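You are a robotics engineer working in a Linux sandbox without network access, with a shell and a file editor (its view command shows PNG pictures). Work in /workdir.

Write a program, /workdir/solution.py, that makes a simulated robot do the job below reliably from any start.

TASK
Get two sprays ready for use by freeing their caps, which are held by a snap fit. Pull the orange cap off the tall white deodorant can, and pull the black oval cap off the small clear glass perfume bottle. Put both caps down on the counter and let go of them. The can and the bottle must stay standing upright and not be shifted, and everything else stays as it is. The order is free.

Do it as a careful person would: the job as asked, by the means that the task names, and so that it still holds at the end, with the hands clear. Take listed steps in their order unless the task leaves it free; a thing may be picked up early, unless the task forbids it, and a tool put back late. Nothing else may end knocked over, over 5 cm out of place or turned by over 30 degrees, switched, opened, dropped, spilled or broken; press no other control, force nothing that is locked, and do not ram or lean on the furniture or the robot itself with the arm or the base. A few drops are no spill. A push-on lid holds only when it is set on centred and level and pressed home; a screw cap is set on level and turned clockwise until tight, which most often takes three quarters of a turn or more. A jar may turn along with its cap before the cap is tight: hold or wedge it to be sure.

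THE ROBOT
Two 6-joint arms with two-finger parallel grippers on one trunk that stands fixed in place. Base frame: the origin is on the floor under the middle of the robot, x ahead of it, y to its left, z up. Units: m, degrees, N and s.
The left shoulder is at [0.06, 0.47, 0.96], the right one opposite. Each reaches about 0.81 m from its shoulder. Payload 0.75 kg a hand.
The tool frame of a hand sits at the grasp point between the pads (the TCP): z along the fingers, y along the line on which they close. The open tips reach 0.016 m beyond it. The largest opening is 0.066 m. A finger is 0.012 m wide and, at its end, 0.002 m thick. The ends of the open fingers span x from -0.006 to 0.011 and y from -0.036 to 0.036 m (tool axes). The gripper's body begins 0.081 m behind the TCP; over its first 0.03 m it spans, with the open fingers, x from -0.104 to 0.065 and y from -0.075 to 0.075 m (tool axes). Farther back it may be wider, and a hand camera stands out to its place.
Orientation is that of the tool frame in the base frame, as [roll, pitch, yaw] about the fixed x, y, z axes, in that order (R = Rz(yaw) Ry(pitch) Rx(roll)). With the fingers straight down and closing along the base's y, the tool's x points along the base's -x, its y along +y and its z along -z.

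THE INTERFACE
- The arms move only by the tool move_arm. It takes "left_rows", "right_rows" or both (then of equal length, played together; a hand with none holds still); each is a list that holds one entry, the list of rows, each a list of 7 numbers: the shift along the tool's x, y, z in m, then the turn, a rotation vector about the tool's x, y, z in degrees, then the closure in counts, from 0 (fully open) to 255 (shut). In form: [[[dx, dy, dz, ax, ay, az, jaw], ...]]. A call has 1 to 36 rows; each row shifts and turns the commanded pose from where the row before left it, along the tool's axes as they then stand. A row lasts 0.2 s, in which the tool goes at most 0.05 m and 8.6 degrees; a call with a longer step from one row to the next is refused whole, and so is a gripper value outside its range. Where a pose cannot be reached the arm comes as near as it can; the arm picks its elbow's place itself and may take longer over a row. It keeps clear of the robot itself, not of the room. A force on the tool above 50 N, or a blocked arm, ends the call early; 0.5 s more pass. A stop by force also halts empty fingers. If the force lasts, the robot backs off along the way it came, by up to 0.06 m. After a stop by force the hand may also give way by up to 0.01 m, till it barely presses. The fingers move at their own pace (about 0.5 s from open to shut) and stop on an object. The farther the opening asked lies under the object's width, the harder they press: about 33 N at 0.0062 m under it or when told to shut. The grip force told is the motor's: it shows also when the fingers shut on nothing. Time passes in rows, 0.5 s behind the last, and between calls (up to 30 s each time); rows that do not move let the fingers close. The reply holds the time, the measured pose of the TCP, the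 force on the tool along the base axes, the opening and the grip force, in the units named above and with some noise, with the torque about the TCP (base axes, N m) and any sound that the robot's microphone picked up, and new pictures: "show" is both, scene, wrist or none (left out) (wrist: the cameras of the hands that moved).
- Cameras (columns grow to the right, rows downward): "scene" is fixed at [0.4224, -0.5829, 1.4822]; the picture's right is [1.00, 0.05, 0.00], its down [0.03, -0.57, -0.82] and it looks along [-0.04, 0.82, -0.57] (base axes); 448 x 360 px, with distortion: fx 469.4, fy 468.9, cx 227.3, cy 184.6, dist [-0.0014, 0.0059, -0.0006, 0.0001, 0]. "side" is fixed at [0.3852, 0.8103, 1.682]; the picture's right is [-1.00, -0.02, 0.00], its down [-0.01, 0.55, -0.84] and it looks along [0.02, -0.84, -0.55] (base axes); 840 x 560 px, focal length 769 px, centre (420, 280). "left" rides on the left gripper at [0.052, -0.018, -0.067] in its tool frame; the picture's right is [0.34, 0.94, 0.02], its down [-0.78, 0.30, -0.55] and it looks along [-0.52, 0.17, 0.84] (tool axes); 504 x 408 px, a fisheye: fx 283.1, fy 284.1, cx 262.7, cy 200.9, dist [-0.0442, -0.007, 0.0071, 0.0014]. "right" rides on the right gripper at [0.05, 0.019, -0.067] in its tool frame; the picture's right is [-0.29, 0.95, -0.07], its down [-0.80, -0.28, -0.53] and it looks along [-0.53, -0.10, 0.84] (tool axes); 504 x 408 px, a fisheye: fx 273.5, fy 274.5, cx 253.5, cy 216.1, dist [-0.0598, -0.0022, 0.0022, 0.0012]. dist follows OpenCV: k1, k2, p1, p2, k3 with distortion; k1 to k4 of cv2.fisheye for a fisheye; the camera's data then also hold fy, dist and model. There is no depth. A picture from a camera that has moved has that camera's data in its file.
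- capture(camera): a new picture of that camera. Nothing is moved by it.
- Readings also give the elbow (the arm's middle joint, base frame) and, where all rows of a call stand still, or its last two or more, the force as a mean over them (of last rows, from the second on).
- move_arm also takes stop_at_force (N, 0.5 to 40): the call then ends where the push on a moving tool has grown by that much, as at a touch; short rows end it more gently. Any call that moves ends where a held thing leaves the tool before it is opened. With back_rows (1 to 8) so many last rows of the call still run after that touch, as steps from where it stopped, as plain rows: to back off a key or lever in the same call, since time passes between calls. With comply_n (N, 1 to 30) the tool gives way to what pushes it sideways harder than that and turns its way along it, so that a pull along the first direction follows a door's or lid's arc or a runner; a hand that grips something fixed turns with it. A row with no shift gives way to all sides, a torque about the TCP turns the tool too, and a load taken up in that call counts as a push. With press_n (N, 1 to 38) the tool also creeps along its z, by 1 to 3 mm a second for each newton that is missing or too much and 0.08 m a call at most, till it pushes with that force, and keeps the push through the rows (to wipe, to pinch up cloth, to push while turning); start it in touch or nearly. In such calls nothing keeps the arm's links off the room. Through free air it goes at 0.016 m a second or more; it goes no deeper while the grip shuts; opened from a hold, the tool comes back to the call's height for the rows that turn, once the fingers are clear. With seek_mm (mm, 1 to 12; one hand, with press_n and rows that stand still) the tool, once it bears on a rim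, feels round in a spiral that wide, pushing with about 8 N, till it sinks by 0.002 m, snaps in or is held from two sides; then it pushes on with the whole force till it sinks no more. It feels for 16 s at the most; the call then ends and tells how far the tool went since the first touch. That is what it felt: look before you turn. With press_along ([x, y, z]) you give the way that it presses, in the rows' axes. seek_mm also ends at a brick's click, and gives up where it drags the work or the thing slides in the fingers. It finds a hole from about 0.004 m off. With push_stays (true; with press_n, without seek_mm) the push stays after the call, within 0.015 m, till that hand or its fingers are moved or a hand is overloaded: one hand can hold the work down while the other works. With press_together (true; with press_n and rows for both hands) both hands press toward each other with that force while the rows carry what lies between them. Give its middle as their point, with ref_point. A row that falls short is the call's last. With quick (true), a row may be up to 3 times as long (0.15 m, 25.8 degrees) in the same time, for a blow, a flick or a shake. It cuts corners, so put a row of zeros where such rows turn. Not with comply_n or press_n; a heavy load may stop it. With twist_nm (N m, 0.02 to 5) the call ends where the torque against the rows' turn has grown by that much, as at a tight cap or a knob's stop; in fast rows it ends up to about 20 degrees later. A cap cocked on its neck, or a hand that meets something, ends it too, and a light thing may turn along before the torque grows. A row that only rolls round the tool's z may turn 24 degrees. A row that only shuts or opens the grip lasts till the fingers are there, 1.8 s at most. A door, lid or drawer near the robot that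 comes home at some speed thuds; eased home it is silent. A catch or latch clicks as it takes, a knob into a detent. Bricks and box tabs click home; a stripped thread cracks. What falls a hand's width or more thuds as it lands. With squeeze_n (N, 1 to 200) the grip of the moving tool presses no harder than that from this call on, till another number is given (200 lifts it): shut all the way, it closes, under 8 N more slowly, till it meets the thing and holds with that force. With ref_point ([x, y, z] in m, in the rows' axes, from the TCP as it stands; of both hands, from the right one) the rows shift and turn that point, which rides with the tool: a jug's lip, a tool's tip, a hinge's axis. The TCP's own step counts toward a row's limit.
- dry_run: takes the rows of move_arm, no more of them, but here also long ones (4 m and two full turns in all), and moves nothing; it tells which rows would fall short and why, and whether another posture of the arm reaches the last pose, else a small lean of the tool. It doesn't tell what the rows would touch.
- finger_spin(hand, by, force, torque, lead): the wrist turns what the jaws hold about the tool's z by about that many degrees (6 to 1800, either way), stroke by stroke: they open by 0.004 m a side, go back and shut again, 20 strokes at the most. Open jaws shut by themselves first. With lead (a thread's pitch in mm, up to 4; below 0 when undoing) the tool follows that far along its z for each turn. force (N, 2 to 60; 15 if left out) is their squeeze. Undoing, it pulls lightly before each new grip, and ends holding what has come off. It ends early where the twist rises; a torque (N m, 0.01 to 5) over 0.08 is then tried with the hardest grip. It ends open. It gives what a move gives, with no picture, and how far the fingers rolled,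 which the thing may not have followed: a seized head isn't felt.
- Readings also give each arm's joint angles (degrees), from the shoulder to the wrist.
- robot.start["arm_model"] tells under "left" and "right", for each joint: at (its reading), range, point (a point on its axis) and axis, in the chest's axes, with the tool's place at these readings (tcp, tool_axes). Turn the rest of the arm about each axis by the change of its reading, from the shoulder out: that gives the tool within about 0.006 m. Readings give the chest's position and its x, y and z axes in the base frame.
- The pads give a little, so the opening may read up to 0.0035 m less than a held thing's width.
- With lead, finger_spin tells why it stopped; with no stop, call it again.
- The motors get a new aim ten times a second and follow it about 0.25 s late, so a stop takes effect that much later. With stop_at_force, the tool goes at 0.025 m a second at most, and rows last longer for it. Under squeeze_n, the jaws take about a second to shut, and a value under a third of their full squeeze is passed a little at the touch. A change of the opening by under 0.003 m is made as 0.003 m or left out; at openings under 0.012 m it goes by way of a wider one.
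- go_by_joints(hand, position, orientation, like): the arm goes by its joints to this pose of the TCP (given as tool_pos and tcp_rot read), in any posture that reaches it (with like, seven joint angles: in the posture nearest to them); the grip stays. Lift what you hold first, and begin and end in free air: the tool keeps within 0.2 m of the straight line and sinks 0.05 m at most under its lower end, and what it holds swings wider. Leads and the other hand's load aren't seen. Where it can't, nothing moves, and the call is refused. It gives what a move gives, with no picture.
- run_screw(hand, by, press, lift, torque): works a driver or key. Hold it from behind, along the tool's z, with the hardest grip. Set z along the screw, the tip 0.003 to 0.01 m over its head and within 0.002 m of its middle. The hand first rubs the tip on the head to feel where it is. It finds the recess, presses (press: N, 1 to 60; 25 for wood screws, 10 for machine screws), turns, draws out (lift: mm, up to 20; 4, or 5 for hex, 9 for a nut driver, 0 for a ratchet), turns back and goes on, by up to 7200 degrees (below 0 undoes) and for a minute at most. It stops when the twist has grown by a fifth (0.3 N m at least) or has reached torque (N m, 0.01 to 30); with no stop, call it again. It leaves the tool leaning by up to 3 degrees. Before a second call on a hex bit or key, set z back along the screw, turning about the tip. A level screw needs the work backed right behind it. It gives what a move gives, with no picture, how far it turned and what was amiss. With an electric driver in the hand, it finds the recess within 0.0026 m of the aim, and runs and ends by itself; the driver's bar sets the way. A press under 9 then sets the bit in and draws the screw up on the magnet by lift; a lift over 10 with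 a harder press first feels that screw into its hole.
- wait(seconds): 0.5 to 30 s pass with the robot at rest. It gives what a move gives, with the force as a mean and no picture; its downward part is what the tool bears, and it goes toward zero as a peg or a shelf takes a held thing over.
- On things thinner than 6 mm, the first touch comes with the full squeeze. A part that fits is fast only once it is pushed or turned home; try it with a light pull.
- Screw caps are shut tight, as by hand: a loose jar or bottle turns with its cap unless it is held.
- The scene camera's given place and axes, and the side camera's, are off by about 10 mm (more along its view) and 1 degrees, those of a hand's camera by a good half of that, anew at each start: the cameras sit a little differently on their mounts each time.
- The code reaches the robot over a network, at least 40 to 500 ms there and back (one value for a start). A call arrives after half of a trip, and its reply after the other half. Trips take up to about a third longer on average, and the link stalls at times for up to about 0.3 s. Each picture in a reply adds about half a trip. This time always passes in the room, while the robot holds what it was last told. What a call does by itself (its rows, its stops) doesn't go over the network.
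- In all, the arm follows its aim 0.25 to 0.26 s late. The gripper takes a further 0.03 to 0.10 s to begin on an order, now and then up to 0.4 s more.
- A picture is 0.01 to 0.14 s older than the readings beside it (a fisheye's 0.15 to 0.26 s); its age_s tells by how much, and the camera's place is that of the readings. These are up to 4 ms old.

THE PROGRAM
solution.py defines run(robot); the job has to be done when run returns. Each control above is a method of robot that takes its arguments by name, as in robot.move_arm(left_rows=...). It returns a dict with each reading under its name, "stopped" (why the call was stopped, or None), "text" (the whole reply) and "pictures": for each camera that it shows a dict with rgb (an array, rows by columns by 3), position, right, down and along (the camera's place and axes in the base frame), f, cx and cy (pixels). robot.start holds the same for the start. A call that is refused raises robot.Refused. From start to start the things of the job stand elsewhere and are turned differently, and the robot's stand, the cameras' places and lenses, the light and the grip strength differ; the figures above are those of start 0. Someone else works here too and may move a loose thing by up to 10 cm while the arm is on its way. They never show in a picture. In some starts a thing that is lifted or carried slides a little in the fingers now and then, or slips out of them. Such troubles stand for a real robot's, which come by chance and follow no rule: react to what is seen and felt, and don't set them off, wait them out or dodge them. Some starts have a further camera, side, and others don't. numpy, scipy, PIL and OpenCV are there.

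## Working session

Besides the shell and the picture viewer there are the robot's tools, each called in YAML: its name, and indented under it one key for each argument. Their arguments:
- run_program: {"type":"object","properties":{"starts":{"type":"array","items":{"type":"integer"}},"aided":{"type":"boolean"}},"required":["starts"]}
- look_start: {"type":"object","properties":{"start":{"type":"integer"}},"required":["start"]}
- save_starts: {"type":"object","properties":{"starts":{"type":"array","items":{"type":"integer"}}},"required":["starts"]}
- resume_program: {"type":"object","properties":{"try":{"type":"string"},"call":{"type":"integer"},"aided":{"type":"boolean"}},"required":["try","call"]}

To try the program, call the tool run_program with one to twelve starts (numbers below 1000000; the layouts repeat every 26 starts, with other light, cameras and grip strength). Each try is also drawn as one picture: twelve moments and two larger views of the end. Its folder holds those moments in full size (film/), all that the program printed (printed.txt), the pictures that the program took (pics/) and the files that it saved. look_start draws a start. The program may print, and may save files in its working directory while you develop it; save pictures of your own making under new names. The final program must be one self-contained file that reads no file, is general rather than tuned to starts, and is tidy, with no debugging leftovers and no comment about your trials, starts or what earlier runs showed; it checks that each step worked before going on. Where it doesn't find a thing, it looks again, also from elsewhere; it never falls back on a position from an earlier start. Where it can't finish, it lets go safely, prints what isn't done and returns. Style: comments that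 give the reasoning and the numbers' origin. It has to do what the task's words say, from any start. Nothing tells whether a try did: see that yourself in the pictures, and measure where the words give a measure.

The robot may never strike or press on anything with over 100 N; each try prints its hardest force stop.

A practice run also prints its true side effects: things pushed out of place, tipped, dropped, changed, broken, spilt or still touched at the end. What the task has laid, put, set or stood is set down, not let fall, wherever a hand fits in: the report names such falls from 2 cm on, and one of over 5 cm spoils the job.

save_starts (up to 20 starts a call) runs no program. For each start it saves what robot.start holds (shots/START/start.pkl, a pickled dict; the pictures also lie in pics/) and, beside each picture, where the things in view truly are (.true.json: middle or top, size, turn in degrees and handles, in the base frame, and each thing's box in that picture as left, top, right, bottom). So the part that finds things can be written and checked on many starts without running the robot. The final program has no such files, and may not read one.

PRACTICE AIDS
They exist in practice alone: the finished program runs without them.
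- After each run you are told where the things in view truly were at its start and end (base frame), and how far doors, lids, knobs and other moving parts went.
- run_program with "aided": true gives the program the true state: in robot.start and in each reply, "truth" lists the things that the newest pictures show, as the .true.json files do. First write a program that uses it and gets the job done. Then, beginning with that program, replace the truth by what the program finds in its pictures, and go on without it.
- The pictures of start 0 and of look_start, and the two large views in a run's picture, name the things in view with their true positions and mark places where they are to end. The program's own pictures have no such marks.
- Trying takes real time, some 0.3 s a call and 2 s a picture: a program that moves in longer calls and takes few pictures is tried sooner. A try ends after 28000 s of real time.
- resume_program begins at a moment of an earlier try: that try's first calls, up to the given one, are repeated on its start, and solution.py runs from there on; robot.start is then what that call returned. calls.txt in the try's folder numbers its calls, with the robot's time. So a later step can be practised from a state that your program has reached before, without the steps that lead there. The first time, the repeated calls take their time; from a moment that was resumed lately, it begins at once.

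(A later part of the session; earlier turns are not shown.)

```bash
cd /workdir/dev; sed -n 1,520p main.py
```

```text
"""Pull the snap caps off a deodorant can and a perfume bottle and put them on the counter.

One hand holds the spray where it stands while the other pulls its cap straight up.
The joint readings are off by degrees, which would push a spray over, so every hand
picture also calibrates its arm: the fingers show where the camera sits, the room's
edges show its tilt, and a cap of known size shows its distance.

Lengths are in m and angles in radians, unless a name or a comment says otherwise.
"""
import itertools
from dataclasses import dataclass, replace
from typing import NamedTuple

import cv2
import numpy as np
from scipy.optimize import least_squares
from scipy.spatial.transform import Rotation

DEG = np.pi / 180
UP = np.array([0.0, 0.0, 1.0])
SIDE = {"left": 1, "right": -1}  # sign of y on that arm's side
OTHER = {"left": "right", "right": "left"}


class Setback(Exception):
    """A step did not work; the text says what was seen or felt."""


# ---------------------------------------------------------------- geometry

def turn(axis, angle):
    """Rotation matrices about the x, y or z axis (0, 1, 2) for an array of angles."""
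    i, j = (axis + 1) % 3, (axis + 2) % 3
    m = np.zeros(np.shape(angle) + (3, 3))
    m[..., axis, axis] = 1
    m[..., i, i] = m[..., j, j] = np.cos(angle)
    m[..., j, i] = np.sin(angle)
    m[..., i, j] = -m[..., j, i]
    return m


def rotvec(matrix):
    return Rotation.from_matrix(matrix).as_rotvec()


def rotmat(vector):
    return Rotation.from_rotvec(vector).as_matrix()


def norm(v):
    return np.linalg.norm(v, axis=-1)


def unit(v):
    return v / (norm(v)[..., None] + 1e-12)


def half_turn(angle):
    """The same angle within +-90 degrees, for things that look alike when turned half round."""
    return (angle + np.pi / 2) % np.pi - np.pi / 2


def grid(*axes):
    return np.stack(np.meshgrid(*axes, indexing="ij"), -1).reshape(-1, len(axes))


def pointing(heading, pitch):
    """Tool axes with the fingers `pitch` below level, closing level, the big housing on top."""
    return turn(2, heading) @ turn(1, pitch + 90 * DEG)


# ---------------------------------------------------------------- the arm

# Link lengths and the upper arm's built-in crook follow from robot.start["arm_model"].
UPPER_ARM, FOREARM, HAND = 0.30585, 0.300, 0.1997
CROOK = 11.23 * DEG
SHOULDER = {h: np.array([0.06, 0.47 * s, 0.96]) for h, s in SIDE.items()}
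# Joints: waist, shoulder, elbow, forearm roll, wrist bend, hand roll. Their ranges are cut
# so that elbow and wrist never straighten: there the robot could flip to another posture.
JOINT_MIN = np.array([-120, -60, 17, -160, 9, -160]) * DEG
JOINT_MAX = np.array([120, 69, 150, 160, 123, 160]) * DEG
# Servo stiffness in N m/rad, from the force read against the lag while pressing.
STIFFNESS = np.array([150, 240, 350, 55, 125, 30])
MOST_STRAIN = 4.8 * DEG  # with its sag, the shoulder would else count as blocked (7 degrees)
OPEN, SHUT, FULL_OPENING = 0, 255, 0.066


def links(q):
    """Elbow, wrist and TCP as seen from the shoulder, and the tool's axes."""
    waist = turn(2, q[..., 0])
    elbow = UPPER_ARM * (waist @ turn(1, q[..., 1] + CROOK - 90 * DEG))[..., 0]
    fore = waist @ turn(1, q[..., 1] + q[..., 2] - 90 * DEG)
    wrist = elbow + FOREARM * fore[..., 0]
    axes = fore @ turn(0, q[..., 3]) @ turn(1, q[..., 4]) @ turn(0, q[..., 5]) @ turn(1, 90 * DEG)
    return elbow, wrist, wrist + HAND * axes[..., 2], axes


def solve_joints(tcp, axes):
    """Joints (elbow up, wrist bend positive) for a TCP seen from the shoulder; NaN if none."""
    wrist = tcp - HAND * axes[..., 2]
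    d = norm(wrist)
    with np.errstate(invalid="ignore"):
        rise = np.arccos((UPPER_ARM**2 + d**2 - FOREARM**2) / (2 * UPPER_ARM * d))
        bend = np.arccos((d**2 - UPPER_ARM**2 - FOREARM**2) / (2 * UPPER_ARM * FOREARM))
    waist = np.arctan2(wrist[..., 1], wrist[..., 0])
    shoulder = 90 * DEG - CROOK - rise - np.arcsin(wrist[..., 2] / d)
    elbow = bend + CROOK
    m = turn(1, 90 * DEG - shoulder - elbow) @ turn(2, -waist) @ axes @ turn(1, -90 * DEG)
    return np.stack([waist, shoulder, elbow, np.arctan2(m[..., 1, 0], -m[..., 2, 0]),
                     np.arccos(m[..., 0, 0].clip(-1, 1)),
                     np.arctan2(m[..., 0, 1], m[..., 0, 2])], -1)


def distance(a, b):
    """How far two postures are apart: by the TCP, or by a joint at 0.25 m a radian."""
    return max(norm(links(a)[2] - links(b)[2]), 0.25 * abs(a - b).max())


def subdivide(waypoints, step):
    """Joint waypoints with so many more between them that none are over `step` apart."""
    return np.vstack([waypoints[0]] + [np.linspace(a, b, int(distance(a, b) / step) + 2)[1:]
                                       for a, b in zip(waypoints, waypoints[1:])])


def in_range(q, slack=0.0):
    return ((q >= JOINT_MIN - slack) & (q <= JOINT_MAX + slack)).all(-1)


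def link_rates(q):
    """How elbow, wrist, TCP and tool axes move per radian of each joint (6 x 3 each)."""
    step = 1e-5
    now, then = links(q), links(q + step * np.eye(6))
    shifts = [(b - a) / step for a, b in zip(now[:3], then[:3])]
    return *shifts, rotvec(then[3] @ now[3].T) / step


def lag(q, direction):
    """How far the joints rest from their command after moving in `direction` (-1, 0, 1 each).

    Sag and friction both grow with the weight on a joint. The figures (degrees, and degrees
    per N m of the arm's lumped masses in kg) were fitted to the readings of free moves.
    """
    elbow, wrist, tcp, _ = link_rates(q)
    weight = -9.81 * (1.1 * elbow + 1.19 * wrist + 0.49 * tcp)[:, 2]
    sag = [0, 0.26, 0, 0, 0, 0] + weight * [0, 0.109, 0.093, 0.56, 0.19, 0]
    friction = [0.16, 0.38, 0, 0.18, 0.11, 0.23] + abs(weight) * [0, 0.077, 0.087, 0, 0.24, 0]
    return (sag - direction * friction) * DEG


# Balls (x, y, z, radius in mm, tool frame) that cover the hand, from the stated spans and
# its outline in the pictures. A finger's y counts from its pad.
FINGER_BALLS = np.array([[3, 1, 11, 6], [-2, 4, -1, 6], [9, 4, -1, 6], [-5, 7, -15, 9],
                         [11, 7, -15, 9], [-8, 11, -33, 13], [14, 11, -33, 13],
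                         [-15, 11, -55, 15], [20, 11, -55, 15]]) / 1000
BODY_BALLS = np.array([[x, y, -94, 19] for x in (-8, 10) for y in (-61, -30, 30, 61)]
                      + [[0, 0, -125, 34], [-10, 0, -168, 34], [-78, 0, -122, 30],
                         [-45, 0, -125, 18]]) / 1000
FINGER_COUNT = 2 * len(FINGER_BALLS)
# Straight edges of an open finger's outline as its own camera sees them (ends in mm, tool
# frame), triangulated from both hands' pictures and scaled to the stated opening.
FINGER_EDGES = np.array([[[-24.3, 39.2, -47.1], [-1.4, 33, 16]], [[-1.4, 33, 16], [8.1, 33, 16]],
                         [[8.1, 35, 16], [15.6, 51.1, -21.2]]]) / 1000
PAD_X = 0.002  # a pad's middle lies this far along the tool's x


# ---------------------------------------------------------------- the sprays

def oval_solid(heights, half_widths, half_depths):
    """Surface points of a stack of ellipses given in mm."""
    a = np.linspace(0, 2 * np.pi, 40, endpoint=False)
    return np.concatenate([np.c_[w * np.cos(a), d * np.sin(a), np.full(len(a), z)]
                           for z, w, d in zip(heights, half_widths, half_depths)]) / 1000


@dataclass(frozen=True, eq=False)
class Spray:
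    """A spray's measures. Heights count from the counter; cap outlines are traced from pictures."""
    name: str
    oval: bool  # flat with a black cap, as against round with an orange one
    cap_shape: np.ndarray  # about the cap's middle
    cap_middle: float
    cap_half_height: float
    radius: float
    bare_top: float  # of the spray button under the cap
    hold_heights: tuple
    pull_heights: tuple
    body_widths: tuple  # across the narrow and the wide way
    cap_widths: tuple


ORANGE_RADII = (18.94, 18.88, 18.0, 16.91, 16.05, 14.73, 12.2, 4.43)
# The orange cap tapers upward, so it is taken as low as keeps the fingertips off the can's rim.
CAN = Spray("deodorant can", False,
            oval_solid((-17.5, -8, 2, 8, 12, 14.5, 16.3, 17.5), ORANGE_RADII, ORANGE_RADII),
            cap_middle=0.1965, cap_half_height=0.0175, radius=0.023, bare_top=0.207,
            hold_heights=(0.07, 0.085, 0.10, 0.12, 0.14), pull_heights=(0.192,),
            body_widths=(0.046, 0.046), cap_widths=(0.037, 0.037))
# The bottle is held just under its shoulders, which keeps the hand's camera off the counter.
BOTTLE = Spray("perfume bottle", True,
               oval_solid((-22.5, -20, -16, -10, -3, 4, 10, 15, 19, 21.5, 22.5),
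                          (7.6, 9.44, 12.05, 14.31, 15.35, 15.03, 13.63, 11.28, 8.23, 4.15, 1),
                          (7.7, 8.59, 8.72, 8.77, 8.75, 8.75, 8.78, 8.8, 8.13, 4.52, 0.8)),
               cap_middle=0.078, cap_half_height=0.0225, radius=0.02, bare_top=0.075,
               hold_heights=(0.027, 0.033, 0.039), pull_heights=(0.079, 0.085),
               body_widths=(0.023, 0.037), cap_widths=(0.0175, 0.030))
SPRAYS = (BOTTLE, CAN)


# ---------------------------------------------------------------- pictures

def sample(image, uv):
    """Bilinear values of a float image at an array of pixel positions."""
    flat = np.asarray(uv, np.float32).reshape(-1, 1, 2)
    most = 32000  # cv2.remap takes no longer maps
    parts = [cv2.remap(image, flat[i:i + most], None, cv2.INTER_LINEAR,
                       borderMode=cv2.BORDER_REPLICATE) for i in range(0, len(flat), most)]
    return np.concatenate(parts).reshape(np.shape(uv)[:-1] + image.shape[2:])


def blur(image, sigma):
    return cv2.GaussianBlur(image.astype(np.float32), (0, 0), sigma)


def find_edges(field, uv, outward, reach):
    """Offset (px) along each normal at which `field` falls most, and that fall over 2 px."""
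    t = np.arange(-reach - 1, reach + 1.01, 0.5)
    profile = sample(field, uv[:, None] + t[:, None] * outward[:, None])
    fall, t = profile[:, :-4] - profile[:, 4:], t[2:-2]
    k = (fall * np.exp(-0.5 * (t / reach) ** 2))[:, 1:-1].argmax(1) + 1
    before, peak, after = (fall[np.arange(len(k)), k + i] for i in (-1, 0, 1))
    between = 0.25 * (after - before) / np.maximum(2 * peak - before - after, 1e-6)
    return t[k] + between.clip(-0.5, 0.5), peak


class View:
    """A picture, its camera, and how much each pixel looks like either cap."""

    def __init__(self, picture):
        self.position = np.array(picture["position"], float)
        axes = np.array([picture[k] for k in ("right", "down", "along")], float).T
        self.axes = rotmat(rotvec(axes))
        self.focal = np.array([picture["f"], picture.get("fy", picture["f"])])
        self.centre = np.array([picture["cx"], picture["cy"]])
        self.fisheye = picture.get("model") == "fisheye"
        self.dist = list(picture.get("dist", []))[:4 if self.fisheye else 2]
        self.hand = self.joints = None
        rgb = np.asarray(picture["rgb"], np.float32)
        self.gray = rgb @ np.float32([0.299, 0.587, 0.114])
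        # Counter and tiles are the bright part of any picture, so they serve as white.
        white = np.percentile(self.gray, 85)
        bright = self.gray > 0.7 * white
        self.light = self.gray / white
        self.colour = blur(rgb, 0.7) / np.median(rgb[bright] / self.light[bright, None], 0)
        # The orange cap is 0.3 to 0.4 redder than green (log ratio; the 0.12 calms dark
        # pixels). The black cap has a quarter of white's brightness.
        redness = np.log((self.colour[..., 0] + 0.12) / (self.colour[..., 1] + 0.12))
        self.likeness = {CAN: (redness / 0.3).clip(0, 1.2),
                         BOTTLE: ((0.8 - self.light) / 0.55).clip(0, 1.1)}
        self.hidden = np.pad(np.zeros_like(self.gray)[3:-3, 3:-3], 3, constant_values=1)

    def distort(self, t):
        return t * (1 + sum(k * t ** (2 * i + 2) for i, k in enumerate(self.dist)))

    def pixels(self, local):
        """Pixels of points given in the camera's own axes."""
        r, z = norm(local[..., :2]), local[..., 2]
        t = np.arctan2(r, z) if self.fisheye else (r / np.maximum(z, 1e-6)).clip(0, 1.5)
        return unit(local[..., :2]) * self.distort(t)[..., None] * self.focal + self.centre

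    def project(self, points):
        return self.pixels((points - self.position) @ self.axes)

    def rays(self, uv):
        """Unit directions in the base frame through these pixels."""
        xy = (uv - self.centre) / self.focal
        t = r = norm(xy)[..., None] + 1e-9
        for _ in range(6):
            t = t * r / self.distort(t)
        angle = t if self.fisheye else np.arctan(t)
        return np.concatenate([unit(xy) * np.sin(angle), np.cos(angle)], -1) @ self.axes.T

    def hide(self, points):
        """Mark what lies behind the convex body with these corners as unseen."""
        hull = cv2.convexHull(self.project(points).round().astype(np.int32))
        cv2.fillConvexPoly(self.hidden, hull, 1)

    def hide_balls(self, middles, radii):
        a = np.linspace(0, 2 * np.pi, 12, endpoint=False)[:, None]
        for middle, radius in zip(middles, radii):
            ray = unit(middle - self.position)
            if ray @ self.axes[:, 2] > 0.2:  # no camera sees farther to the side
                level, upward = across(ray)
                self.hide(middle + radius * (level * np.cos(a) + upward * np.sin(a)))

    def shows(self, points):
        return sample(self.hidden, self.project(points)) < 0.5


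def fit_mount(view, tcp, axes):
    """Place and axes of a hand's camera in the tool frame, from the open fingers' outline.

    Also gives the share of that outline that was met.
    """
    place, facing = axes.T @ (view.position - tcp), axes.T @ view.axes
    points, along = np.array([(a + t * (b - a), side * 0.01 * (b - a)) for side in (1, -1)
                              for (a, b), n in zip(FINGER_EDGES * [1, side, 1], (14, 5, 12))
                              for t in np.linspace(0, 1, n + 2)[1:-1]]).transpose(1, 0, 2)

    def pixels(x, p=points):
        return view.pixels((p - place - x[:3]) @ facing @ rotmat(x[3:]))

    def misses(x, edge, weight):
        return np.r_[((pixels(x) - edge) * outward).sum(1) * weight / 0.3, x / spread]

    spread = np.repeat([0.005, 0.5 * DEG], 3)  # the stated error of the camera's data
    x = np.zeros(6)
    outward = unit(pixels(x, points + along) - pixels(x))[:, ::-1] * [1, -1]
    dark = -np.minimum(view.light, 0.6)
    shifts = grid(*[np.linspace(-0.015, 0.015, 16)] * 3)
    uv, soft = pixels(x, points - shifts[:, None]), blur(dark, 3)
    contrast = sample(soft, uv - 4 * outward) - sample(soft, uv + 4 * outward)
    x[:3] = shifts[contrast.mean(1).argmax()]
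    for reach in (10, 5, 3, 3):
        offset, fall = find_edges(dark, pixels(x), outward, reach)
        edge, weight = pixels(x) + offset[:, None] * outward, (fall / 0.1).clip(0, 1)
        x = least_squares(misses, x, x_scale=spread, loss="soft_l1", f_scale=2,
                          args=(edge, weight)).x
    return place + x[:3], facing @ rotmat(x[3:]), (weight * (abs(offset) < 0.7)).mean()


def fit_room(view):
    """The turn that lines a view up with the room's tiles and edges, and its covariance."""
    log = np.log(view.gray + 10)
    crisp = np.uint8((128 + 400 * (log - blur(log, 4))).clip(0, 255))  # tile joints are faint
    ends = cv2.createLineSegmentDetector().detect(crisp)[0].reshape(-1, 2, 2)
    near_robot = cv2.dilate(np.float32(blur(view.light, 2) < 0.43), np.ones((21, 21)))
    ends = ends[(norm(ends[:, 0] - ends[:, 1]) > 12) & (sample(near_robot, ends.mean(1)) < 0.5)]
    # A line along a room axis spans, with the camera, a plane that contains that axis.
    rays = view.rays(ends)
    planes = np.cross(rays[:, 0], rays[:, 1])
    length, planes = norm(planes), unit(planes)
    lever = np.sqrt(1 - unit(rays.sum(1)) ** 2).clip(0.25)
    noise = np.hypot(0.4 / (length * view.focal[0]), 0.006)
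    tilts = np.arange(-9, 9.1, 1.5) * DEG
    turns = rotmat(grid(tilts, tilts, np.arange(-15, 15.1, 1.5) * DEG))
    miss = (abs(planes @ turns.transpose(0, 2, 1)) / lever).min(-1) / np.hypot(noise, 0.015)
    best = turns[(np.exp(-miss**2 / 2) @ length).argmax()]
    for _ in range(15):
        turned = planes @ best.T
        axis = np.eye(3)[(abs(turned) / lever).argmin(1)]
        scale = (lever * axis).sum(1) * noise
        miss, rate = (turned * axis).sum(1) / scale, np.cross(turned, axis) / scale[:, None]
        weight = 1 / (1 + (miss / 2) ** 2) ** 2
        information = rate.T @ (weight[:, None] * rate) + 100 * np.eye(3)
        best = rotmat(-np.linalg.solve(information, rate.T @ (weight * miss))) @ best
    return best, np.linalg.inv(information)


@dataclass
class Sighting:
    view: View
    middle: np.ndarray
    yaw: float
    covariance: np.ndarray  # of x, y, z and yaw
    match: float  # share of the outline met: 0.8 to 1 for a cap in clear view


def across(ray):
    """Level and upward directions at right angles to a line of sight."""
    level = unit(np.cross(ray, UP))
    return level, np.cross(level, ray)


def cap_guesses(view, spray, low, high, count):
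    """Places in the box low..high where a blob of the cap's colour, size and outline shows."""
    field = blur(view.likeness[spray], 0.8)
    nearest = max(0.06, norm(view.position - view.position.clip(low, high)))
    farthest = norm(np.maximum(abs(view.position - low), abs(view.position - high)))
    places = [np.empty((0, 3))]
    for depth in np.exp(np.arange(np.log(nearest), np.log(farthest) + 0.08, 0.08)):
        step = max(1, 0.003 * view.focal[0] / depth)
        uv = grid(*[np.arange(0, n, step) for n in field.shape[::-1]]).astype(int)
        rays = view.rays(uv[(field * (1 - view.hidden))[uv[:, 1], uv[:, 0]] > 0.55])
        to_height = ((low[2] + high[2]) / 2 - view.position[2]) / rays[:, 2:]
        points = view.position + rays * to_height.clip(depth / 1.04, depth * 1.04)
        places.append(points[((points > low) & (points < high)).all(1)])
    places = np.concatenate(places)
    if not len(places):
        return []
    level, upward = across(unit(places - view.position)[:, None])
    a = np.linspace(0, 2 * np.pi, 16, endpoint=False)[:, None]
    spokes = unit(level * np.cos(a) + 0.6 * upward * np.sin(a))
    # Neither cap reaches 29 mm from its middle, which rules out the inside of bigger things.
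    apart = (sample(field, view.project(places[:, None] + 0.029 * spokes)) < 0.5).mean(1) > 0.35
    if not apart.any():
        return []
    places, spokes = places[apart], spokes[apart].astype(np.float32)
    pixel = norm(places - view.position) / view.focal[0]
    gap = np.maximum(0.0028, 1.3 * pixel)[:, None, None] * spokes
    score = np.zeros(len(places))
    for yaw in np.arange(4 if spray.oval else 1) * 45 * DEG:
        shape = np.float32(spray.cap_shape[::3] @ turn(2, yaw).T)
        rim = places[:, None] + shape[(spokes @ shape.T).argmax(-1)]
        contrast = sample(field, view.project(rim - gap)) - sample(field, view.project(rim + gap))
        score = np.maximum(score, contrast.clip(-0.1, 0.7).mean(1))
    guesses, uv = [], view.project(places)
    while len(guesses) < count and score.max() > 0.2:
        k = score.argmax()
        guesses.append(places[k])
        score[norm(uv - uv[k]) * pixel[k] < 0.015] = 0
    return guesses


def cap_outline(view, shape, middle):
    """48 points of `shape` evenly along its outline, their pixels and outward normals."""
    ray, points = unit(middle - view.position), shape + middle - view.position
    flat = points @ np.array(across(ray)).T / (points @ ray)[:, None]
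    hull = cv2.convexHull(np.float32(1000 * flat), returnPoints=False)[:, 0]
    hull = np.r_[hull, hull[0]]
    way = np.r_[0, np.cumsum(norm(np.diff(flat[hull], axis=0)))]
    even = np.linspace(0, way[-1], 48, endpoint=False)
    rim = np.stack([np.interp(even, way, column) for column in shape[hull].T], 1)
    uv = view.project(rim + middle)
    normal = unit(np.roll(uv, -1, 0) - np.roll(uv, 1, 0))[:, ::-1] * [1, -1]
    return rim, uv, normal * np.sign(((uv - uv.mean(0)) * normal).sum())


def fit_cap(view, spray, middle, yaw, height):
    """Move the upright cap's outline onto the edges in the picture."""
    x, expected = np.r_[middle, yaw], np.r_[middle[:2], height, yaw]
    prior = 1 / np.array([0.1, 0.1, 0.015, 0.7]) ** 2
    scale = view.focal[0] / norm(middle - view.position)  # px per m
    for reach in np.maximum(2, scale * np.array([5, 4, 3, 2, 2, 1.5, 1.5, 1.5]) / 1000):
        rim, uv, outward = cap_outline(view, spray.cap_shape @ turn(2, x[3]).T, x[:3])
        seen = view.shows(1.1 * rim + x[:3])
        if not spray.oval:
            # From below, the can's rim hides the cap's foot: it juts out by up to 13 mm.
            ray = x[:3] - spray.cap_half_height * UP - view.position
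            seen &= rim[:, 2] + spray.cap_half_height >= 0.013 * ray[2] / norm(ray[:2])
        offset, fall = find_edges(view.likeness[spray], uv, outward, reach)
        sharp = (fall / 0.25).clip(0, 1) * seen
        moves = [*np.eye(3), np.cross(UP, rim) * spray.oval]
        rate = np.stack([((view.project(rim + x[:3] + 1e-4 * m) - uv) * outward).sum(1) / 1e-4
                         for m in moves], 1)
        weight = (sharp / 0.7 / (1 + (offset / (0.3 * reach)) ** 2)) ** 2
        information = rate.T @ (weight[:, None] * rate) + np.diag(prior)
        step = np.linalg.solve(information, rate.T @ (weight * offset) + prior * (expected - x))
        x += step / max(1, norm(step[:3]) / 0.015, abs(step[3]) / 0.3)
    met = sharp * np.exp(-0.5 * (offset / max(0.5, 0.0005 * scale)) ** 2)
    return Sighting(view, x[:3], x[3], np.linalg.inv(information),
                    met.sum() / max(seen.sum(), 0.6 * len(seen)))


def find_caps(view, spray, middle, span, count):
    """Sightings of the cap within `span` of `middle`, the best first."""
    found = []
    for guess in cap_guesses(view, spray, middle - span, middle + span, count):
        fits = [fit_cap(view, spray, guess, yaw, middle[2])
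                for yaw in np.arange(6 if spray.oval else 1) * 30 * DEG]
        found.append(max(fits, key=lambda s: s.match))
    found = [s for s in found if (abs(s.middle - middle) < span).all()]
    return sorted(found, key=lambda s: -s.match)


# ---------------------------------------------------------------- what is known

class World:
    """A Kalman filter over the arms' errors and the sprays' places, and the room they leave."""

    OFFSETS = {"left": slice(0, 6), "right": slice(6, 12)}  # true less read joint angles
    BASE = {"left": slice(12, 15), "right": slice(15, 18)}  # true less stated shoulder
    PLACE = {CAN: slice(18, 21), BOTTLE: slice(21, 24)}  # x, y, yaw of the wide way
    COUNTER, ROOM_YAW = 24, 25
    CELL = 0.005
    MAP_X, MAP_Y = np.arange(0.2, 0.85, CELL), np.arange(-0.6, 0.6, CELL)

    def __init__(self):
        self.x = np.zeros(26)
        spread = np.zeros(26)
        for hand in SIDE:
            # Of the stated 2 to 6 degrees, most lies in the two roll joints.
            spread[self.OFFSETS[hand]] = np.array([1.1, 0.5, 0.6, 4, 1.2, 2.5]) * DEG
            spread[self.BASE[hand]] = 0.004
        # The usual height of a vanity top, as a wide first guess for the search.
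        self.x[self.COUNTER], spread[self.COUNTER] = 0.86, 0.03
        spread[self.ROOM_YAW] = 10 * DEG
        self.covariance = np.diag(spread**2)
        self.mount = {}  # hand: camera's place and axes in the tool frame, and their quality
        self.located = set()
        self.bare = set()  # sprays whose cap is off
        self.laid = {}  # spray: where its cap lies
        self.free = self.to_clutter = None  # distance maps of the counter

    @property
    def counter(self):
        return self.x[self.COUNTER]

    def foot(self, spray):
        return np.r_[self.x[self.PLACE[spray]][:2], self.counter]

    def yaw(self, spray):
        return self.x[self.PLACE[spray]][2]

    def shoulder(self, hand):
        return SHOULDER[hand] + self.x[self.BASE[hand]]

    def heading(self, hand, point):
        """Direction from an arm's shoulder to a point, seen from above."""
        d = point - self.shoulder(hand)
        return np.arctan2(d[..., 1], d[..., 0])

    def tool(self, hand, q, x=None):
        """True TCP and tool axes at the joint readings q."""
        x = self.x if x is None else x
        _, _, tcp, axes = links(q + x[self.OFFSETS[hand]])
        return tcp + SHOULDER[hand] + x[self.BASE[hand]], axes

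    def joints(self, hand, tcp, axes):
        """Joint readings that truly put the tool there."""
        return solve_joints(tcp - self.shoulder(hand), axes) - self.x[self.OFFSETS[hand]]
```

```bash
cd /workdir/dev; sed -n 520,980p main.py
```

```text
        return solve_joints(tcp - self.shoulder(hand), axes) - self.x[self.OFFSETS[hand]]

    def camera(self, view, x=None):
        tcp, axes = self.tool(view.hand, view.joints, x)
        place, facing, _ = self.mount[view.hand]
        return tcp + axes @ place, axes @ facing

    def update(self, miss, noise):
        """Take in that miss(x) is zero within `noise`, unless that is five sigmas off."""
        now = miss(self.x)
        rate = np.stack([(miss(self.x + 1e-6 * e) - now) / 1e-6 for e in np.eye(len(self.x))], 1)
        inverse = np.linalg.inv(rate @ self.covariance @ rate.T + noise)
        if now @ inverse @ now > 25:
            return False
        gain = self.covariance @ rate.T @ inverse
        self.x = self.x - gain @ now
        self.covariance = self.covariance - gain @ rate @ self.covariance
        self.covariance = (self.covariance + self.covariance.T) / 2
        return True

    def see_room(self, view):
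        """Correct the arm's errors by the room's edges in a hand picture."""
        # Play and flex add about 0.1 degrees and half a millimetre from pose to pose.
        for part, drift in ((self.OFFSETS[view.hand], 0.05 * DEG), (self.BASE[view.hand], 0.0005)):
            self.covariance[part, part] += np.eye(part.stop - part.start) * drift**2
        view.position, view.axes = self.camera(view)
        to_room, noise = fit_room(view)
        seen = to_room @ view.axes
        self.update(lambda x: rotvec(turn(2, x[self.ROOM_YAW]) @ self.camera(view, x)[1] @ seen.T),
                    4 * noise + np.diag(np.array([0.35, 0.35, 1]) * DEG) ** 2)
        view.position, view.axes = self.camera(view)

    def see_cap(self, spray, sighting):
        """Take in a hand camera's sighting; False if the spray cannot be where it was."""
        view = sighting.view
        line = sighting.middle - view.position

        def miss(x):
            position, axes = self.camera(view, x)
            change = axes @ view.axes.T
            *xy, yaw = x[self.PLACE[spray]]
            return np.r_[position + change @ line - [*xy, x[self.COUNTER] + spray.cap_middle],
                         half_turn(sighting.yaw + rotvec(change)[2] - yaw) * spray.oval]

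        # Beyond the fit's own scatter: 0.3 degrees in bearing, 2 degrees in yaw, and half a
        # pixel in size, which makes 9 % in range for each metre of it.
        # An oval's outline fits its mirror image too, so a yaw that is far off counts little.
        yaw_noise = np.hypot(2 * DEG, miss(self.x)[3])
        noise = sighting.covariance + np.diag([0.005 * norm(line)] * 3 + [yaw_noise]) ** 2
        noise[:3, :3] += (0.09 * norm(line)) ** 2 * np.outer(line, line)
        return self.update(miss, noise / min(1, sighting.match / 0.85) ** 6)

    def relocate(self, spray, sightings):
        """Forget where the spray was, and start anew from these sightings."""
        part, yaws = self.PLACE[spray], np.array([s.yaw for s in sightings])
        median_yaw = min(yaws, key=lambda y: abs(half_turn(yaws - y)).sum())
        self.x[part] = *sightings[0].middle[:2], median_yaw
        self.covariance[part, :] = self.covariance[:, part] = 0
        self.covariance[part, part] = np.diag([0.05, 0.05, 5 * DEG]) ** 2
        self.located.add(spray)
        for sighting in sightings:
            self.see_cap(spray, sighting)

    def cap_coloured(self, spray, views, cells):
        """Whether this cap's colour shows, from two sides, at these points of the counter."""
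        cells = cells + 0.009 * UP  # in a cap, however it lies
        views = [view for view in views if view.hand]  # the fixed cameras are too far off
        seen = np.array([view.shows(cells) for view in views])
        like = seen & [sample(view.likeness[spray], view.project(cells)) > 0.6 for view in views]
        return like.sum(0) >= np.maximum(2, 0.7 * seen.sum(0))

    def map_counter(self, views):
        """Find the bare counter: what looks plain and pale from more than one side."""
        cells = grid(self.MAP_X, self.MAP_Y, [self.counter]).reshape(len(self.MAP_X), -1, 3)
        to_spray = np.min([norm(cells - self.foot(s)) for s in self.located], 0)
        plain_votes, seen_votes = np.zeros((2,) + to_spray.shape)
        for view in views:
            seen = view.shows(cells)
            if (seen & (to_spray < 0.15)).sum() < 200:
                continue
            colour = np.log(sample(view.colour, view.project(cells)) + 0.05)
            colour -= np.percentile(colour[seen & (to_spray < 0.15)], 65, axis=0)
            light = colour.mean(-1)
            edge = cv2.morphologyEx(light, cv2.MORPH_GRADIENT, np.ones((3, 3)))
            plain_votes += seen & (np.ptp(colour, axis=-1) < 0.12) & (light > -0.3) & (edge < 0.2)
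            seen_votes += seen
        for spray in SPRAYS:
            plain_votes[self.cap_coloured(spray, views, cells)] = 0  # could pass for a cap later
        plain = (plain_votes >= np.maximum(2, 0.3 * seen_votes)) | (to_spray < 0.035)
        # Things lie behind the sprays; what isn't counter in front of them is the floor.
        behind = cells[..., 0] > min(self.foot(s)[0] for s in self.located)
        self.free, self.to_clutter = (self.CELL * cv2.distanceTransform(np.uint8(m), cv2.DIST_L2, 5)
                                      for m in (plain, plain | ~behind))

    def find_loose_cap(self, spray, views):
        """Look for the cap's colour on counter that was bare for 2 cm around; True if it shows."""
        cells = grid(self.MAP_X, self.MAP_Y, [self.counter])
        # A cap that was laid on its side may have rolled; one that slipped, farther.
        start, reach = (self.laid[spray], 0.15) if spray in self.laid else (self.foot(spray), 0.3)
        cells = cells[(self.free.ravel() > 0.02) & (norm(cells - start) < reach)
                      & np.all([norm(cells - self.foot(s)) > 0.035 for s in self.located], 0)
                      & self.cap_coloured(spray, views, cells)]
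        together = norm(cells[:, None] - cells) < 0.02
        if not len(cells) or together.sum(1).max() < 5:  # half of the slim cap's foot
            return False
        self.laid[spray] = cells[together[together.sum(1).argmax()]].mean(0)
        return True

    def on_map(self, values, points):
        cell = (points[..., [1, 0]] - [self.MAP_Y[0], self.MAP_X[0]]) / self.CELL
        return sample(values, cell)

    def balls(self, hand, q, opening=FULL_OPENING, carrying=False):
        """Middles and radii of balls that cover the arm, the fingers first."""
        place, facing, _ = self.mount[hand]
        camera = np.r_[place - 0.008 * facing[:, 2], 0.013]  # a 16 mm cube behind its lens
        local = np.vstack([FINGER_BALLS, FINGER_BALLS * [1, -1, 1, 1], BODY_BALLS, camera]
                          + [[0, 0, 0, 0.025]] * carrying)
        elbow, wrist, tcp, axes = links(q + self.x[self.OFFSETS[hand]])
        spread = np.asarray(opening)[..., None] / 2 * axes[..., 1]
        elbow, wrist, tcp, spread = (p[..., None, :] for p in (elbow, wrist, tcp, spread))
        forearm = wrist + np.linspace(0, 1, 11)[:, None] * (elbow - wrist)
        middles = np.concatenate([tcp + local[:, :3] @ axes.swapaxes(-1, -2), forearm], -2)
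        middles[..., :FINGER_COUNT, :] += np.repeat([[1], [-1]], len(FINGER_BALLS), 0) * spread
        return middles + self.shoulder(hand), np.r_[local[:, 3], [0.03] * 9, 0.045, 0.05]

    def to_post(self, middles, radii, foot, radius, top):
        """Distance from each ball to an upright cylinder on the counter."""
        aside = norm(middles[..., :2] - foot[:2]) - radius
        return np.hypot(aside.clip(0), (middles[..., 2] - self.counter - top).clip(0)) - radii

    def to_spray(self, middles, radii, spray, wider=0.0):
        top = spray.bare_top if spray in self.bare else spray.cap_middle + spray.cap_half_height
        return self.to_post(middles, radii, self.foot(spray), spray.radius + wider, top)

    def gap(self, middles, radii, target=None):
        """Least distance from the balls to any thing; the fingers may straddle `target`."""
        gaps = [np.ones(middles.shape[:-1])]
        for spray in self.located:
            gaps.append(self.to_spray(middles, radii, spray))
            if spray is target:
                gaps[-1][..., :FINGER_COUNT] = 1
        gaps += [self.to_post(middles, radii, spot, 0.03, 0.045) for spot in self.laid.values()]
        return np.min(gaps, 0).min(-1)

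    def headroom(self, middles, radii):
        """Least height of the balls over the counter, and least distance to what lies on it."""
        height = middles[..., 2] - self.counter
        aside = 1.0 if self.to_clutter is None else self.on_map(self.to_clutter, middles)
        over = np.maximum(height - 0.045, 0)  # the brushes and the sponge are lower than that
        return (height - radii).min(-1), (np.hypot(aside, over) - radii).min(-1)


def ball_gap(a, b):
    """Least distance between two sets of balls."""
    (p, p_radii), (q, q_radii) = a, b
    square = (p**2).sum(-1)[..., None] + (q**2).sum(-1)[..., None, :] - 2 * p @ q.swapaxes(-1, -2)
    return (np.sqrt(abs(square)) - p_radii[:, None] - q_radii).min((-1, -2))


def crowding(gap, ample, least):
    """A cost that is 0 for an ample gap, 1 at the least one, and endless below that."""
    return np.where(gap >= least, (np.maximum(ample - gap, 0) / (ample - least)) ** 2, np.inf)


# ---------------------------------------------------------------- planning

class Standoff(NamedTuple):
    """Where a hand waits, with the cap in view, before it goes in."""
    back: float
    rise: float
    dip: float  # how much steeper it points
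    play: float = 0.007  # between each finger and the spray on the way in: thrice the aim's error
    wide_open: bool = True  # while it looks


# Steeper standoffs keep the wrist of a stretched arm bent. Those from above, and at last the
# narrow ones, serve where the other spray leaves no room behind or beside the hand.
STANDOFFS = (Standoff(0.06, 0, 0), Standoff(0.06, 0, 12 * DEG), Standoff(0.06, 0, 24 * DEG),
             Standoff(0.03, 0.03, 0), Standoff(0.03, 0.03, 12 * DEG),
             Standoff(0.012, 0.04, 6 * DEG),
             Standoff(0.06, 0, 0, 0.003, False), Standoff(0.04, 0.02, 0, 0.003, False))
NEAR = 0.7  # share of the way out to the standoff at which the hand has its last look
LIFT = 0.04  # how far the pulling hand rises with the cap


@dataclass
class Grip:
    """How a hand takes a spray. The numbers may be arrays, to weigh many grips at once."""
    hand: str
    spray: Spray
    pulling: bool  # takes the cap, as against the body
    standoff: Standoff
    heading: float  # from the bottle's wide way; for the can, from the base's x
    pitch: float
    height: float
    short: float  # how far toward the fingertips the spray's axis lies

    @property
    def width(self):
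        narrow, wide = self.spray.cap_widths if self.pulling else self.spray.body_widths
        return np.hypot(narrow * np.cos(self.heading), wide * np.sin(self.heading))

    @property
    def twist(self):
        """How far the holder's flat pads turn the bottle as they square it."""
        return half_turn(2 * self.heading) / 2 * (self.spray.oval and not self.pulling)

    def opening(self, looking=False):
        narrow = self.width + abs(self.twist) * max(self.spray.body_widths) + 2 * self.standoff.play
        return np.maximum(narrow, FULL_OPENING * (looking & self.standoff.wide_open))

    def joints(self, world, out=0.0):
        """Joint readings at the grip, or a share `out` of the way to the standoff."""
        back, rise, dip = self.standoff[:3]
        if not self.spray.oval:
            # From lower down, the can's rim would hide the cap.
            rise = np.maximum(rise, self.spray.cap_middle - 0.0075 - self.height)
        heading = self.heading + world.yaw(self.spray) * self.spray.oval
        axes = pointing(heading, self.pitch + out * dip)
        aim = world.foot(self.spray) + np.multiply.outer(self.height + out * rise, UP)
        short = np.asarray(self.short + out * back)[..., None]
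        return world.joints(self.hand, aim - PAD_X * axes[..., 0] - short * axes[..., 2], axes)

    def balls(self, world):
        return world.balls(self.hand, self.joints(world), self.width)


def raised(q, height):
    """The joints q with the shoulder alone turned so far that the TCP rises by `height`."""
    return q - np.multiply.outer(height / norm(links(q)[2][..., :2]), np.eye(6)[1])


def grip_costs(world, grips):
    """What speaks against each grip and its way in: tight gaps, straight joints, a poor hold."""
    shares = np.array([1, NEAR, 0.5, 0.3, 0.15, 0])
    way = np.stack([grips.joints(world, out) for out in shares], 1)
    way = np.concatenate([way, raised(way[:, -1:], LIFT * grips.pulling)], 1)
    usable = in_range(way).all(1) & (abs(np.diff(way, axis=1)).max((1, 2)) < 35 * DEG)
    usable &= abs(grips.twist) < 11 * DEG
    cost = np.where(usable, 0.5 * abs(grips.twist) / DEG, np.inf)
    if not usable.any():
        return cost
    way = way[usable]
    opening = grips.opening(np.r_[shares, 0][:, None] >= NEAR).T[usable]
    middles, radii = world.balls(grips.hand, way, opening)
    over_counter, to_clutter = (g.min(1) for g in world.headroom(middles, radii))
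    cost[usable] += (8 * crowding(world.gap(middles, radii, grips.spray).min(1), 0.035, 0)
                     + 3 * crowding(over_counter, 0.02, 0.006)
                     + 4 * crowding(to_clutter, 0.015, -0.03)
                     + crowding(way[..., 4].min(1), 25 * DEG, 0)
                     + crowding(way[..., 2].min(1), 35 * DEG, CROOK) + 0.1 * abs(way[:, -1, 3]))
    askew = grips.spray.oval * np.sin(grips.heading) ** 2  # flat things sit best by their faces
    shallow = 3 * (grips.short / 0.01) ** 2
    if not grips.pulling:
        return cost + shallow + 0.5 * askew + 5 * grips.height
    # The straighter the elbow, the more force its friction feigns, and that may stop the pull.
    cost[usable] += 0.3 * crowding(way[:, -1, 2], 65 * DEG, CROOK)
    cost += crowding(grips.pitch, 44 * DEG, -10 * DEG)  # a steep hand can stand the cap up later
    # Taken by its rounded edges, the black cap slides out of a high or shallow grip.
    high = 60 * (grips.height - min(grips.spray.pull_heights))
    return cost + (1 + high + shallow) * (1 + 3 * askew)


def pair_cost(balls, other_balls):
    return 6 * crowding(ball_gap(balls, other_balls), 0.022, 0.003)


def shorts(spray, pulling):
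    """Depths of grip to choose from; the pads reach from -4 to 16 mm."""
    if spray.oval:
        return [0, 0.004, 0.007, 0.01, 0.014]
    # Any deeper, the puller's tips would pinch the can, and it would roll off the holder's pads.
    return [0.009] if pulling else [0.006, 0.01, 0.014]


def good_grips(world, spray, hand, pulling, count=800):
    """The cheapest grips of one hand: their costs, the grips, and the arm's balls at each."""
    radial = world.heading(hand, world.foot(spray)) - world.yaw(spray) * spray.oval
    if spray.oval and not pulling:
        headings = grid([0, 90, 180, 270], [0, -5, 5, -10, 10]).sum(1) * DEG  # square, or nearly
    else:
        headings = radial + np.sinh(np.linspace(-2, 2, 61)) * 22 * DEG  # finest straight ahead
    pitches = np.arange(-4, 73, 4) if pulling else np.arange(0, 45, 2 if spray.oval else 6)
    table = grid(headings, pitches * DEG, spray.pull_heights if pulling else spray.hold_heights,
                 shorts(spray, pulling))
    costs = np.array([grip_costs(world, Grip(hand, spray, pulling, standoff, *table.T)) + 0.2 * rank
                      for rank, standoff in enumerate(STANDOFFS)])
    best = [k for k in np.argsort(costs.min(0))[:count] if np.isfinite(costs[:, k].min())]
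    return (costs.min(0)[best],
            [Grip(hand, spray, pulling, STANDOFFS[costs[:, k].argmin()], *table[k]) for k in best],
            Grip(hand, spray, pulling, STANDOFFS[0], *table[best].T).balls(world))


def plan_grips(world, spray):
    """The best pair of a holding and a pulling grip."""
    least, best = np.inf, None
    for hand in SIDE:
        hold_costs, holds, (middles, radii) = good_grips(world, spray, hand, False)
        if not holds:
            continue
        pull_costs, pulls, pull_balls = good_grips(world, spray, OTHER[hand], True)
        for cost, hold, hold_middles in zip(hold_costs, holds, middles):
            if not pulls or cost + pull_costs[0] >= least:
                break
            total = cost + pull_costs + pair_cost(pull_balls, (hold_middles, radii))
            if total.min() < least:
                least, best = total.min(), (hold, pulls[total.argmin()])
    if best is None:
        raise Setback(f"the two hands cannot both get at the {spray.name} where it stands")
    return best


def refine(world, grip, partner):
    """The best grip in nearly the same posture, now that the spray's place is known better."""
    leeway = np.arange(-4, 5) * DEG
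    headings, depths = grid(grip.heading + leeway, shorts(grip.spray, grip.pulling)).T
    grips = replace(grip, heading=headings, short=depths)
    cost = grip_costs(world, grips) + pair_cost(grips.balls(world), partner.balls(world))
    k = cost.argmin()
    return replace(grip, heading=headings[k], short=depths[k]) if cost[k] < np.inf else grip


def clearance(world, balls, other_arm):
    """Least distance from an arm's balls to anything, with a bonus where heights alone count."""
    over_counter, to_clutter = world.headroom(*balls)
    to_wall = (0.70 - balls[0][..., 0] - balls[1]).min(-1)  # tall things stand along the wall
    return np.min([world.gap(*balls), ball_gap(balls, other_arm), over_counter + 0.01,
                   to_clutter + 0.02, to_wall], 0)


def plan_route(world, hand, start, goal, other_arm, opening):
    """Joint waypoints from start to goal that keep clear of the things and the other arm.

    Either end may first be raised, drawn in or swung aside; the cheapest such way wins.
    """
    def room(q):
        return clearance(world, world.balls(hand, q, opening), other_arm)

    def cost(a, b):
        near = crowding(room(subdivide([a, b], 0.01)), 0.06, least)
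        return distance(a, b) * (1 + 20 * near.mean()) if np.isfinite(near).all() else np.inf

    detours = np.array([[swing, -rise - fold, 1.6 * fold, 0, 0, 0] for swing, rise, fold
                        in grid([0, -3, 3, -10, 10], [0, 6, 14, 28], [0, 10, 25])]) * DEG
    # A way may be a little tighter than its ends, as the balls stand proud of the arm.
    for give in (0.003, 0.005, 0.008):
        least = min(0.023, room(np.array([start, goal])).min()) - give
        firsts, lasts = ([(cost(end, end + d), end + d) for d in detours
                          if not d.any() or in_range(end + d, 4 * DEG)] for end in (start, goal))
        pairs = sorted(((a + b, distance(p, q), p, q) for (a, p), (b, q)
                        in itertools.product(firsts, lasts)), key=lambda pair: pair[0] + pair[1])
        best, route = np.inf, None
        for ends, shortest, p, q in pairs:
            if ends + shortest >= best:
                break
            total = ends + cost(p, q)
            if total < best:
                best, route = total, [p, q, goal]
        if route:
            return route
    raise Setback(f"the {hand} arm has no clear way")


def landings(grip):
    """Ways to set a pulled cap down: the hand's pitch, the TCP's height at the touch, a cost."""
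    spray = grip.spray
    cap = spray.cap_shape + (spray.cap_middle - grip.height) * UP
    cap = cap @ pointing(grip.heading, grip.pitch) + [PAD_X, 0, grip.short]
    # Under 38 degrees of pitch the hand's camera would meet the counter. The squat cap
    # rights itself from that lean. The slim one stands up to 10 degrees; beyond that it
    # ends on its side, and the more gently the flatter it is laid.
    leans = np.arange(0, 91, 15) * DEG * spray.oval
    for pitch in np.unique(np.clip(grip.pitch + leans, 38 * DEG, 90 * DEG)):
        lean = pitch - grip.pitch
        yield (pitch, -(cap @ pointing(0, pitch)[2]).min(),
               (0.3 + 1.5 * np.cos(lean)) * (spray.oval and lean > 10.5 * DEG))


def plan_put_down(world, hand, start, other_arm, opening, ways):
    """TCP and tool axes at which to leave a cap, and waypoints to above that spot; None if none.

    The cap goes level to over the spot and then straight down: by a short way over the
    counter, so that it would not end on the floor if it slipped.
    """
    def leeway(q):
        return clearance(world, world.balls(hand, q, opening, carrying=True), other_arm)

    if leeway(start) < 0.012:  # a hand that is hemmed in first swings aside, to have room to turn
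        swings = [np.linspace(start, start + s * DEG * np.eye(6)[0], 5) for s in (0, 3, -3)]
        start = max(swings, key=lambda way: (leeway(way).min(), leeway(way).mean()))[-1]
    tcp, held = world.tool(hand, start)
    x, y, way, radial = grid(world.MAP_X[::3], world.MAP_Y[::3], range(len(ways)), [0, 0.5, 1]).T
    pitch, height, cost = np.array(ways)[way.astype(int)].T
    spots = np.c_[x, y, world.counter + height]
    heading = np.arctan2(-held[0, 1], held[1, 1])
    axes = pointing(heading + radial * (world.heading(hand, spots) - heading), pitch)
    low, high = (world.joints(hand, p, axes) for p in (spots, np.c_[x, y, np.full(len(x), tcp[2])]))
    cost += (10 * norm((spots - tcp)[:, :2]) + 0.3 * abs(high - start).max(1)
             + 9 * crowding(world.on_map(world.free, spots), 0.09, 0.02)
             + crowding(low[:, 2], 50 * DEG, CROOK))
    for waiting in world.located - world.bare:
        cost += 2 * crowding(norm(spots - world.foot(waiting)), 0.2, 0)
    usable = np.flatnonzero(in_range(low) & in_range(high) & np.isfinite(cost))
    least, best = np.inf, None
    tightest = min(0.012, leeway(start) - 0.002)
    for k in sorted(usable, key=lambda k: cost[k]):
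        if cost[k] >= least:
            break
        path = subdivide([start, high[k], low[k]], 0.015)
        balls = world.balls(hand, path, opening, carrying=True)
        room = np.minimum(world.gap(*balls), ball_gap(balls, other_arm))
        total = (cost[k] + 3 * crowding(room, 0.04, tightest).mean()
                 + 4 * crowding(room[-1], 0.06, 0.02))
        if total < least:
            least, best = total, (spots[k], axes[k], [start, high[k]])
    return best


# ---------------------------------------------------------------- moving

class Arms:
    """Drives the soft arms along joint waypoints, leading each joint by its expected lag."""

    def __init__(self, robot):
        self.robot = robot
        self.reply = robot.start
        self.heard = []  # the sounds of each call
        self.jaw = dict.fromkeys(SIDE, OPEN)
        self.command = {h: self.pose(h) for h in SIDE}
        self.adrift = set(SIDE)  # arms whose commanded pose is known only roughly
        self.direction = {h: np.zeros(6, int) for h in SIDE}
        # What the lag model misses, learnt for each direction (0, 1, -1) and joint.
        self.trim = {h: np.zeros((3, 6)) for h in SIDE}

    def pose(self, hand):
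        axes = Rotation.from_euler("xyz", self.reply[f"{hand}_tcp_rot"], degrees=True)
        return np.array(self.reply[f"{hand}_tool_pos"]), axes.as_matrix()

    def opening(self, hand):
        return self.reply[f"{hand}_opening"]

    def joints(self, hand):
        """Joint readings, mirrored to one convention and refined by the finer TCP reading."""
        q = np.delete(self.reply[f"{hand}_joint angles"], 2) * DEG
        q[[0, 3, 5]] *= -SIDE[hand]
        rate = link_rates(q)[2]
        miss = self.pose(hand)[0] - SHOULDER[hand] - links(q)[2]
        return q + rate @ np.linalg.solve(rate.T @ rate + 0.01 * np.eye(3), miss)

    def command_for(self, hand, q, push=0.0):
        """The pose to command so that the joints rest at q and push up with `push` newtons."""
        direction = self.direction[hand]
        lead = self.trim[hand][direction, range(6)] - lag(q, direction)
        strain = push * link_rates(q)[2][:, 2] / STIFFNESS
        strain[:3] /= max(1, abs(strain[1]) / MOST_STRAIN)  # beyond that, the wrist does the work
        _, _, tcp, axes = links(q + lead + strain)
        return tcp + SHOULDER[hand], axes

    def relax(self, hand):
        """From now on aim mid-way in the joints' friction, where they push least."""
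```

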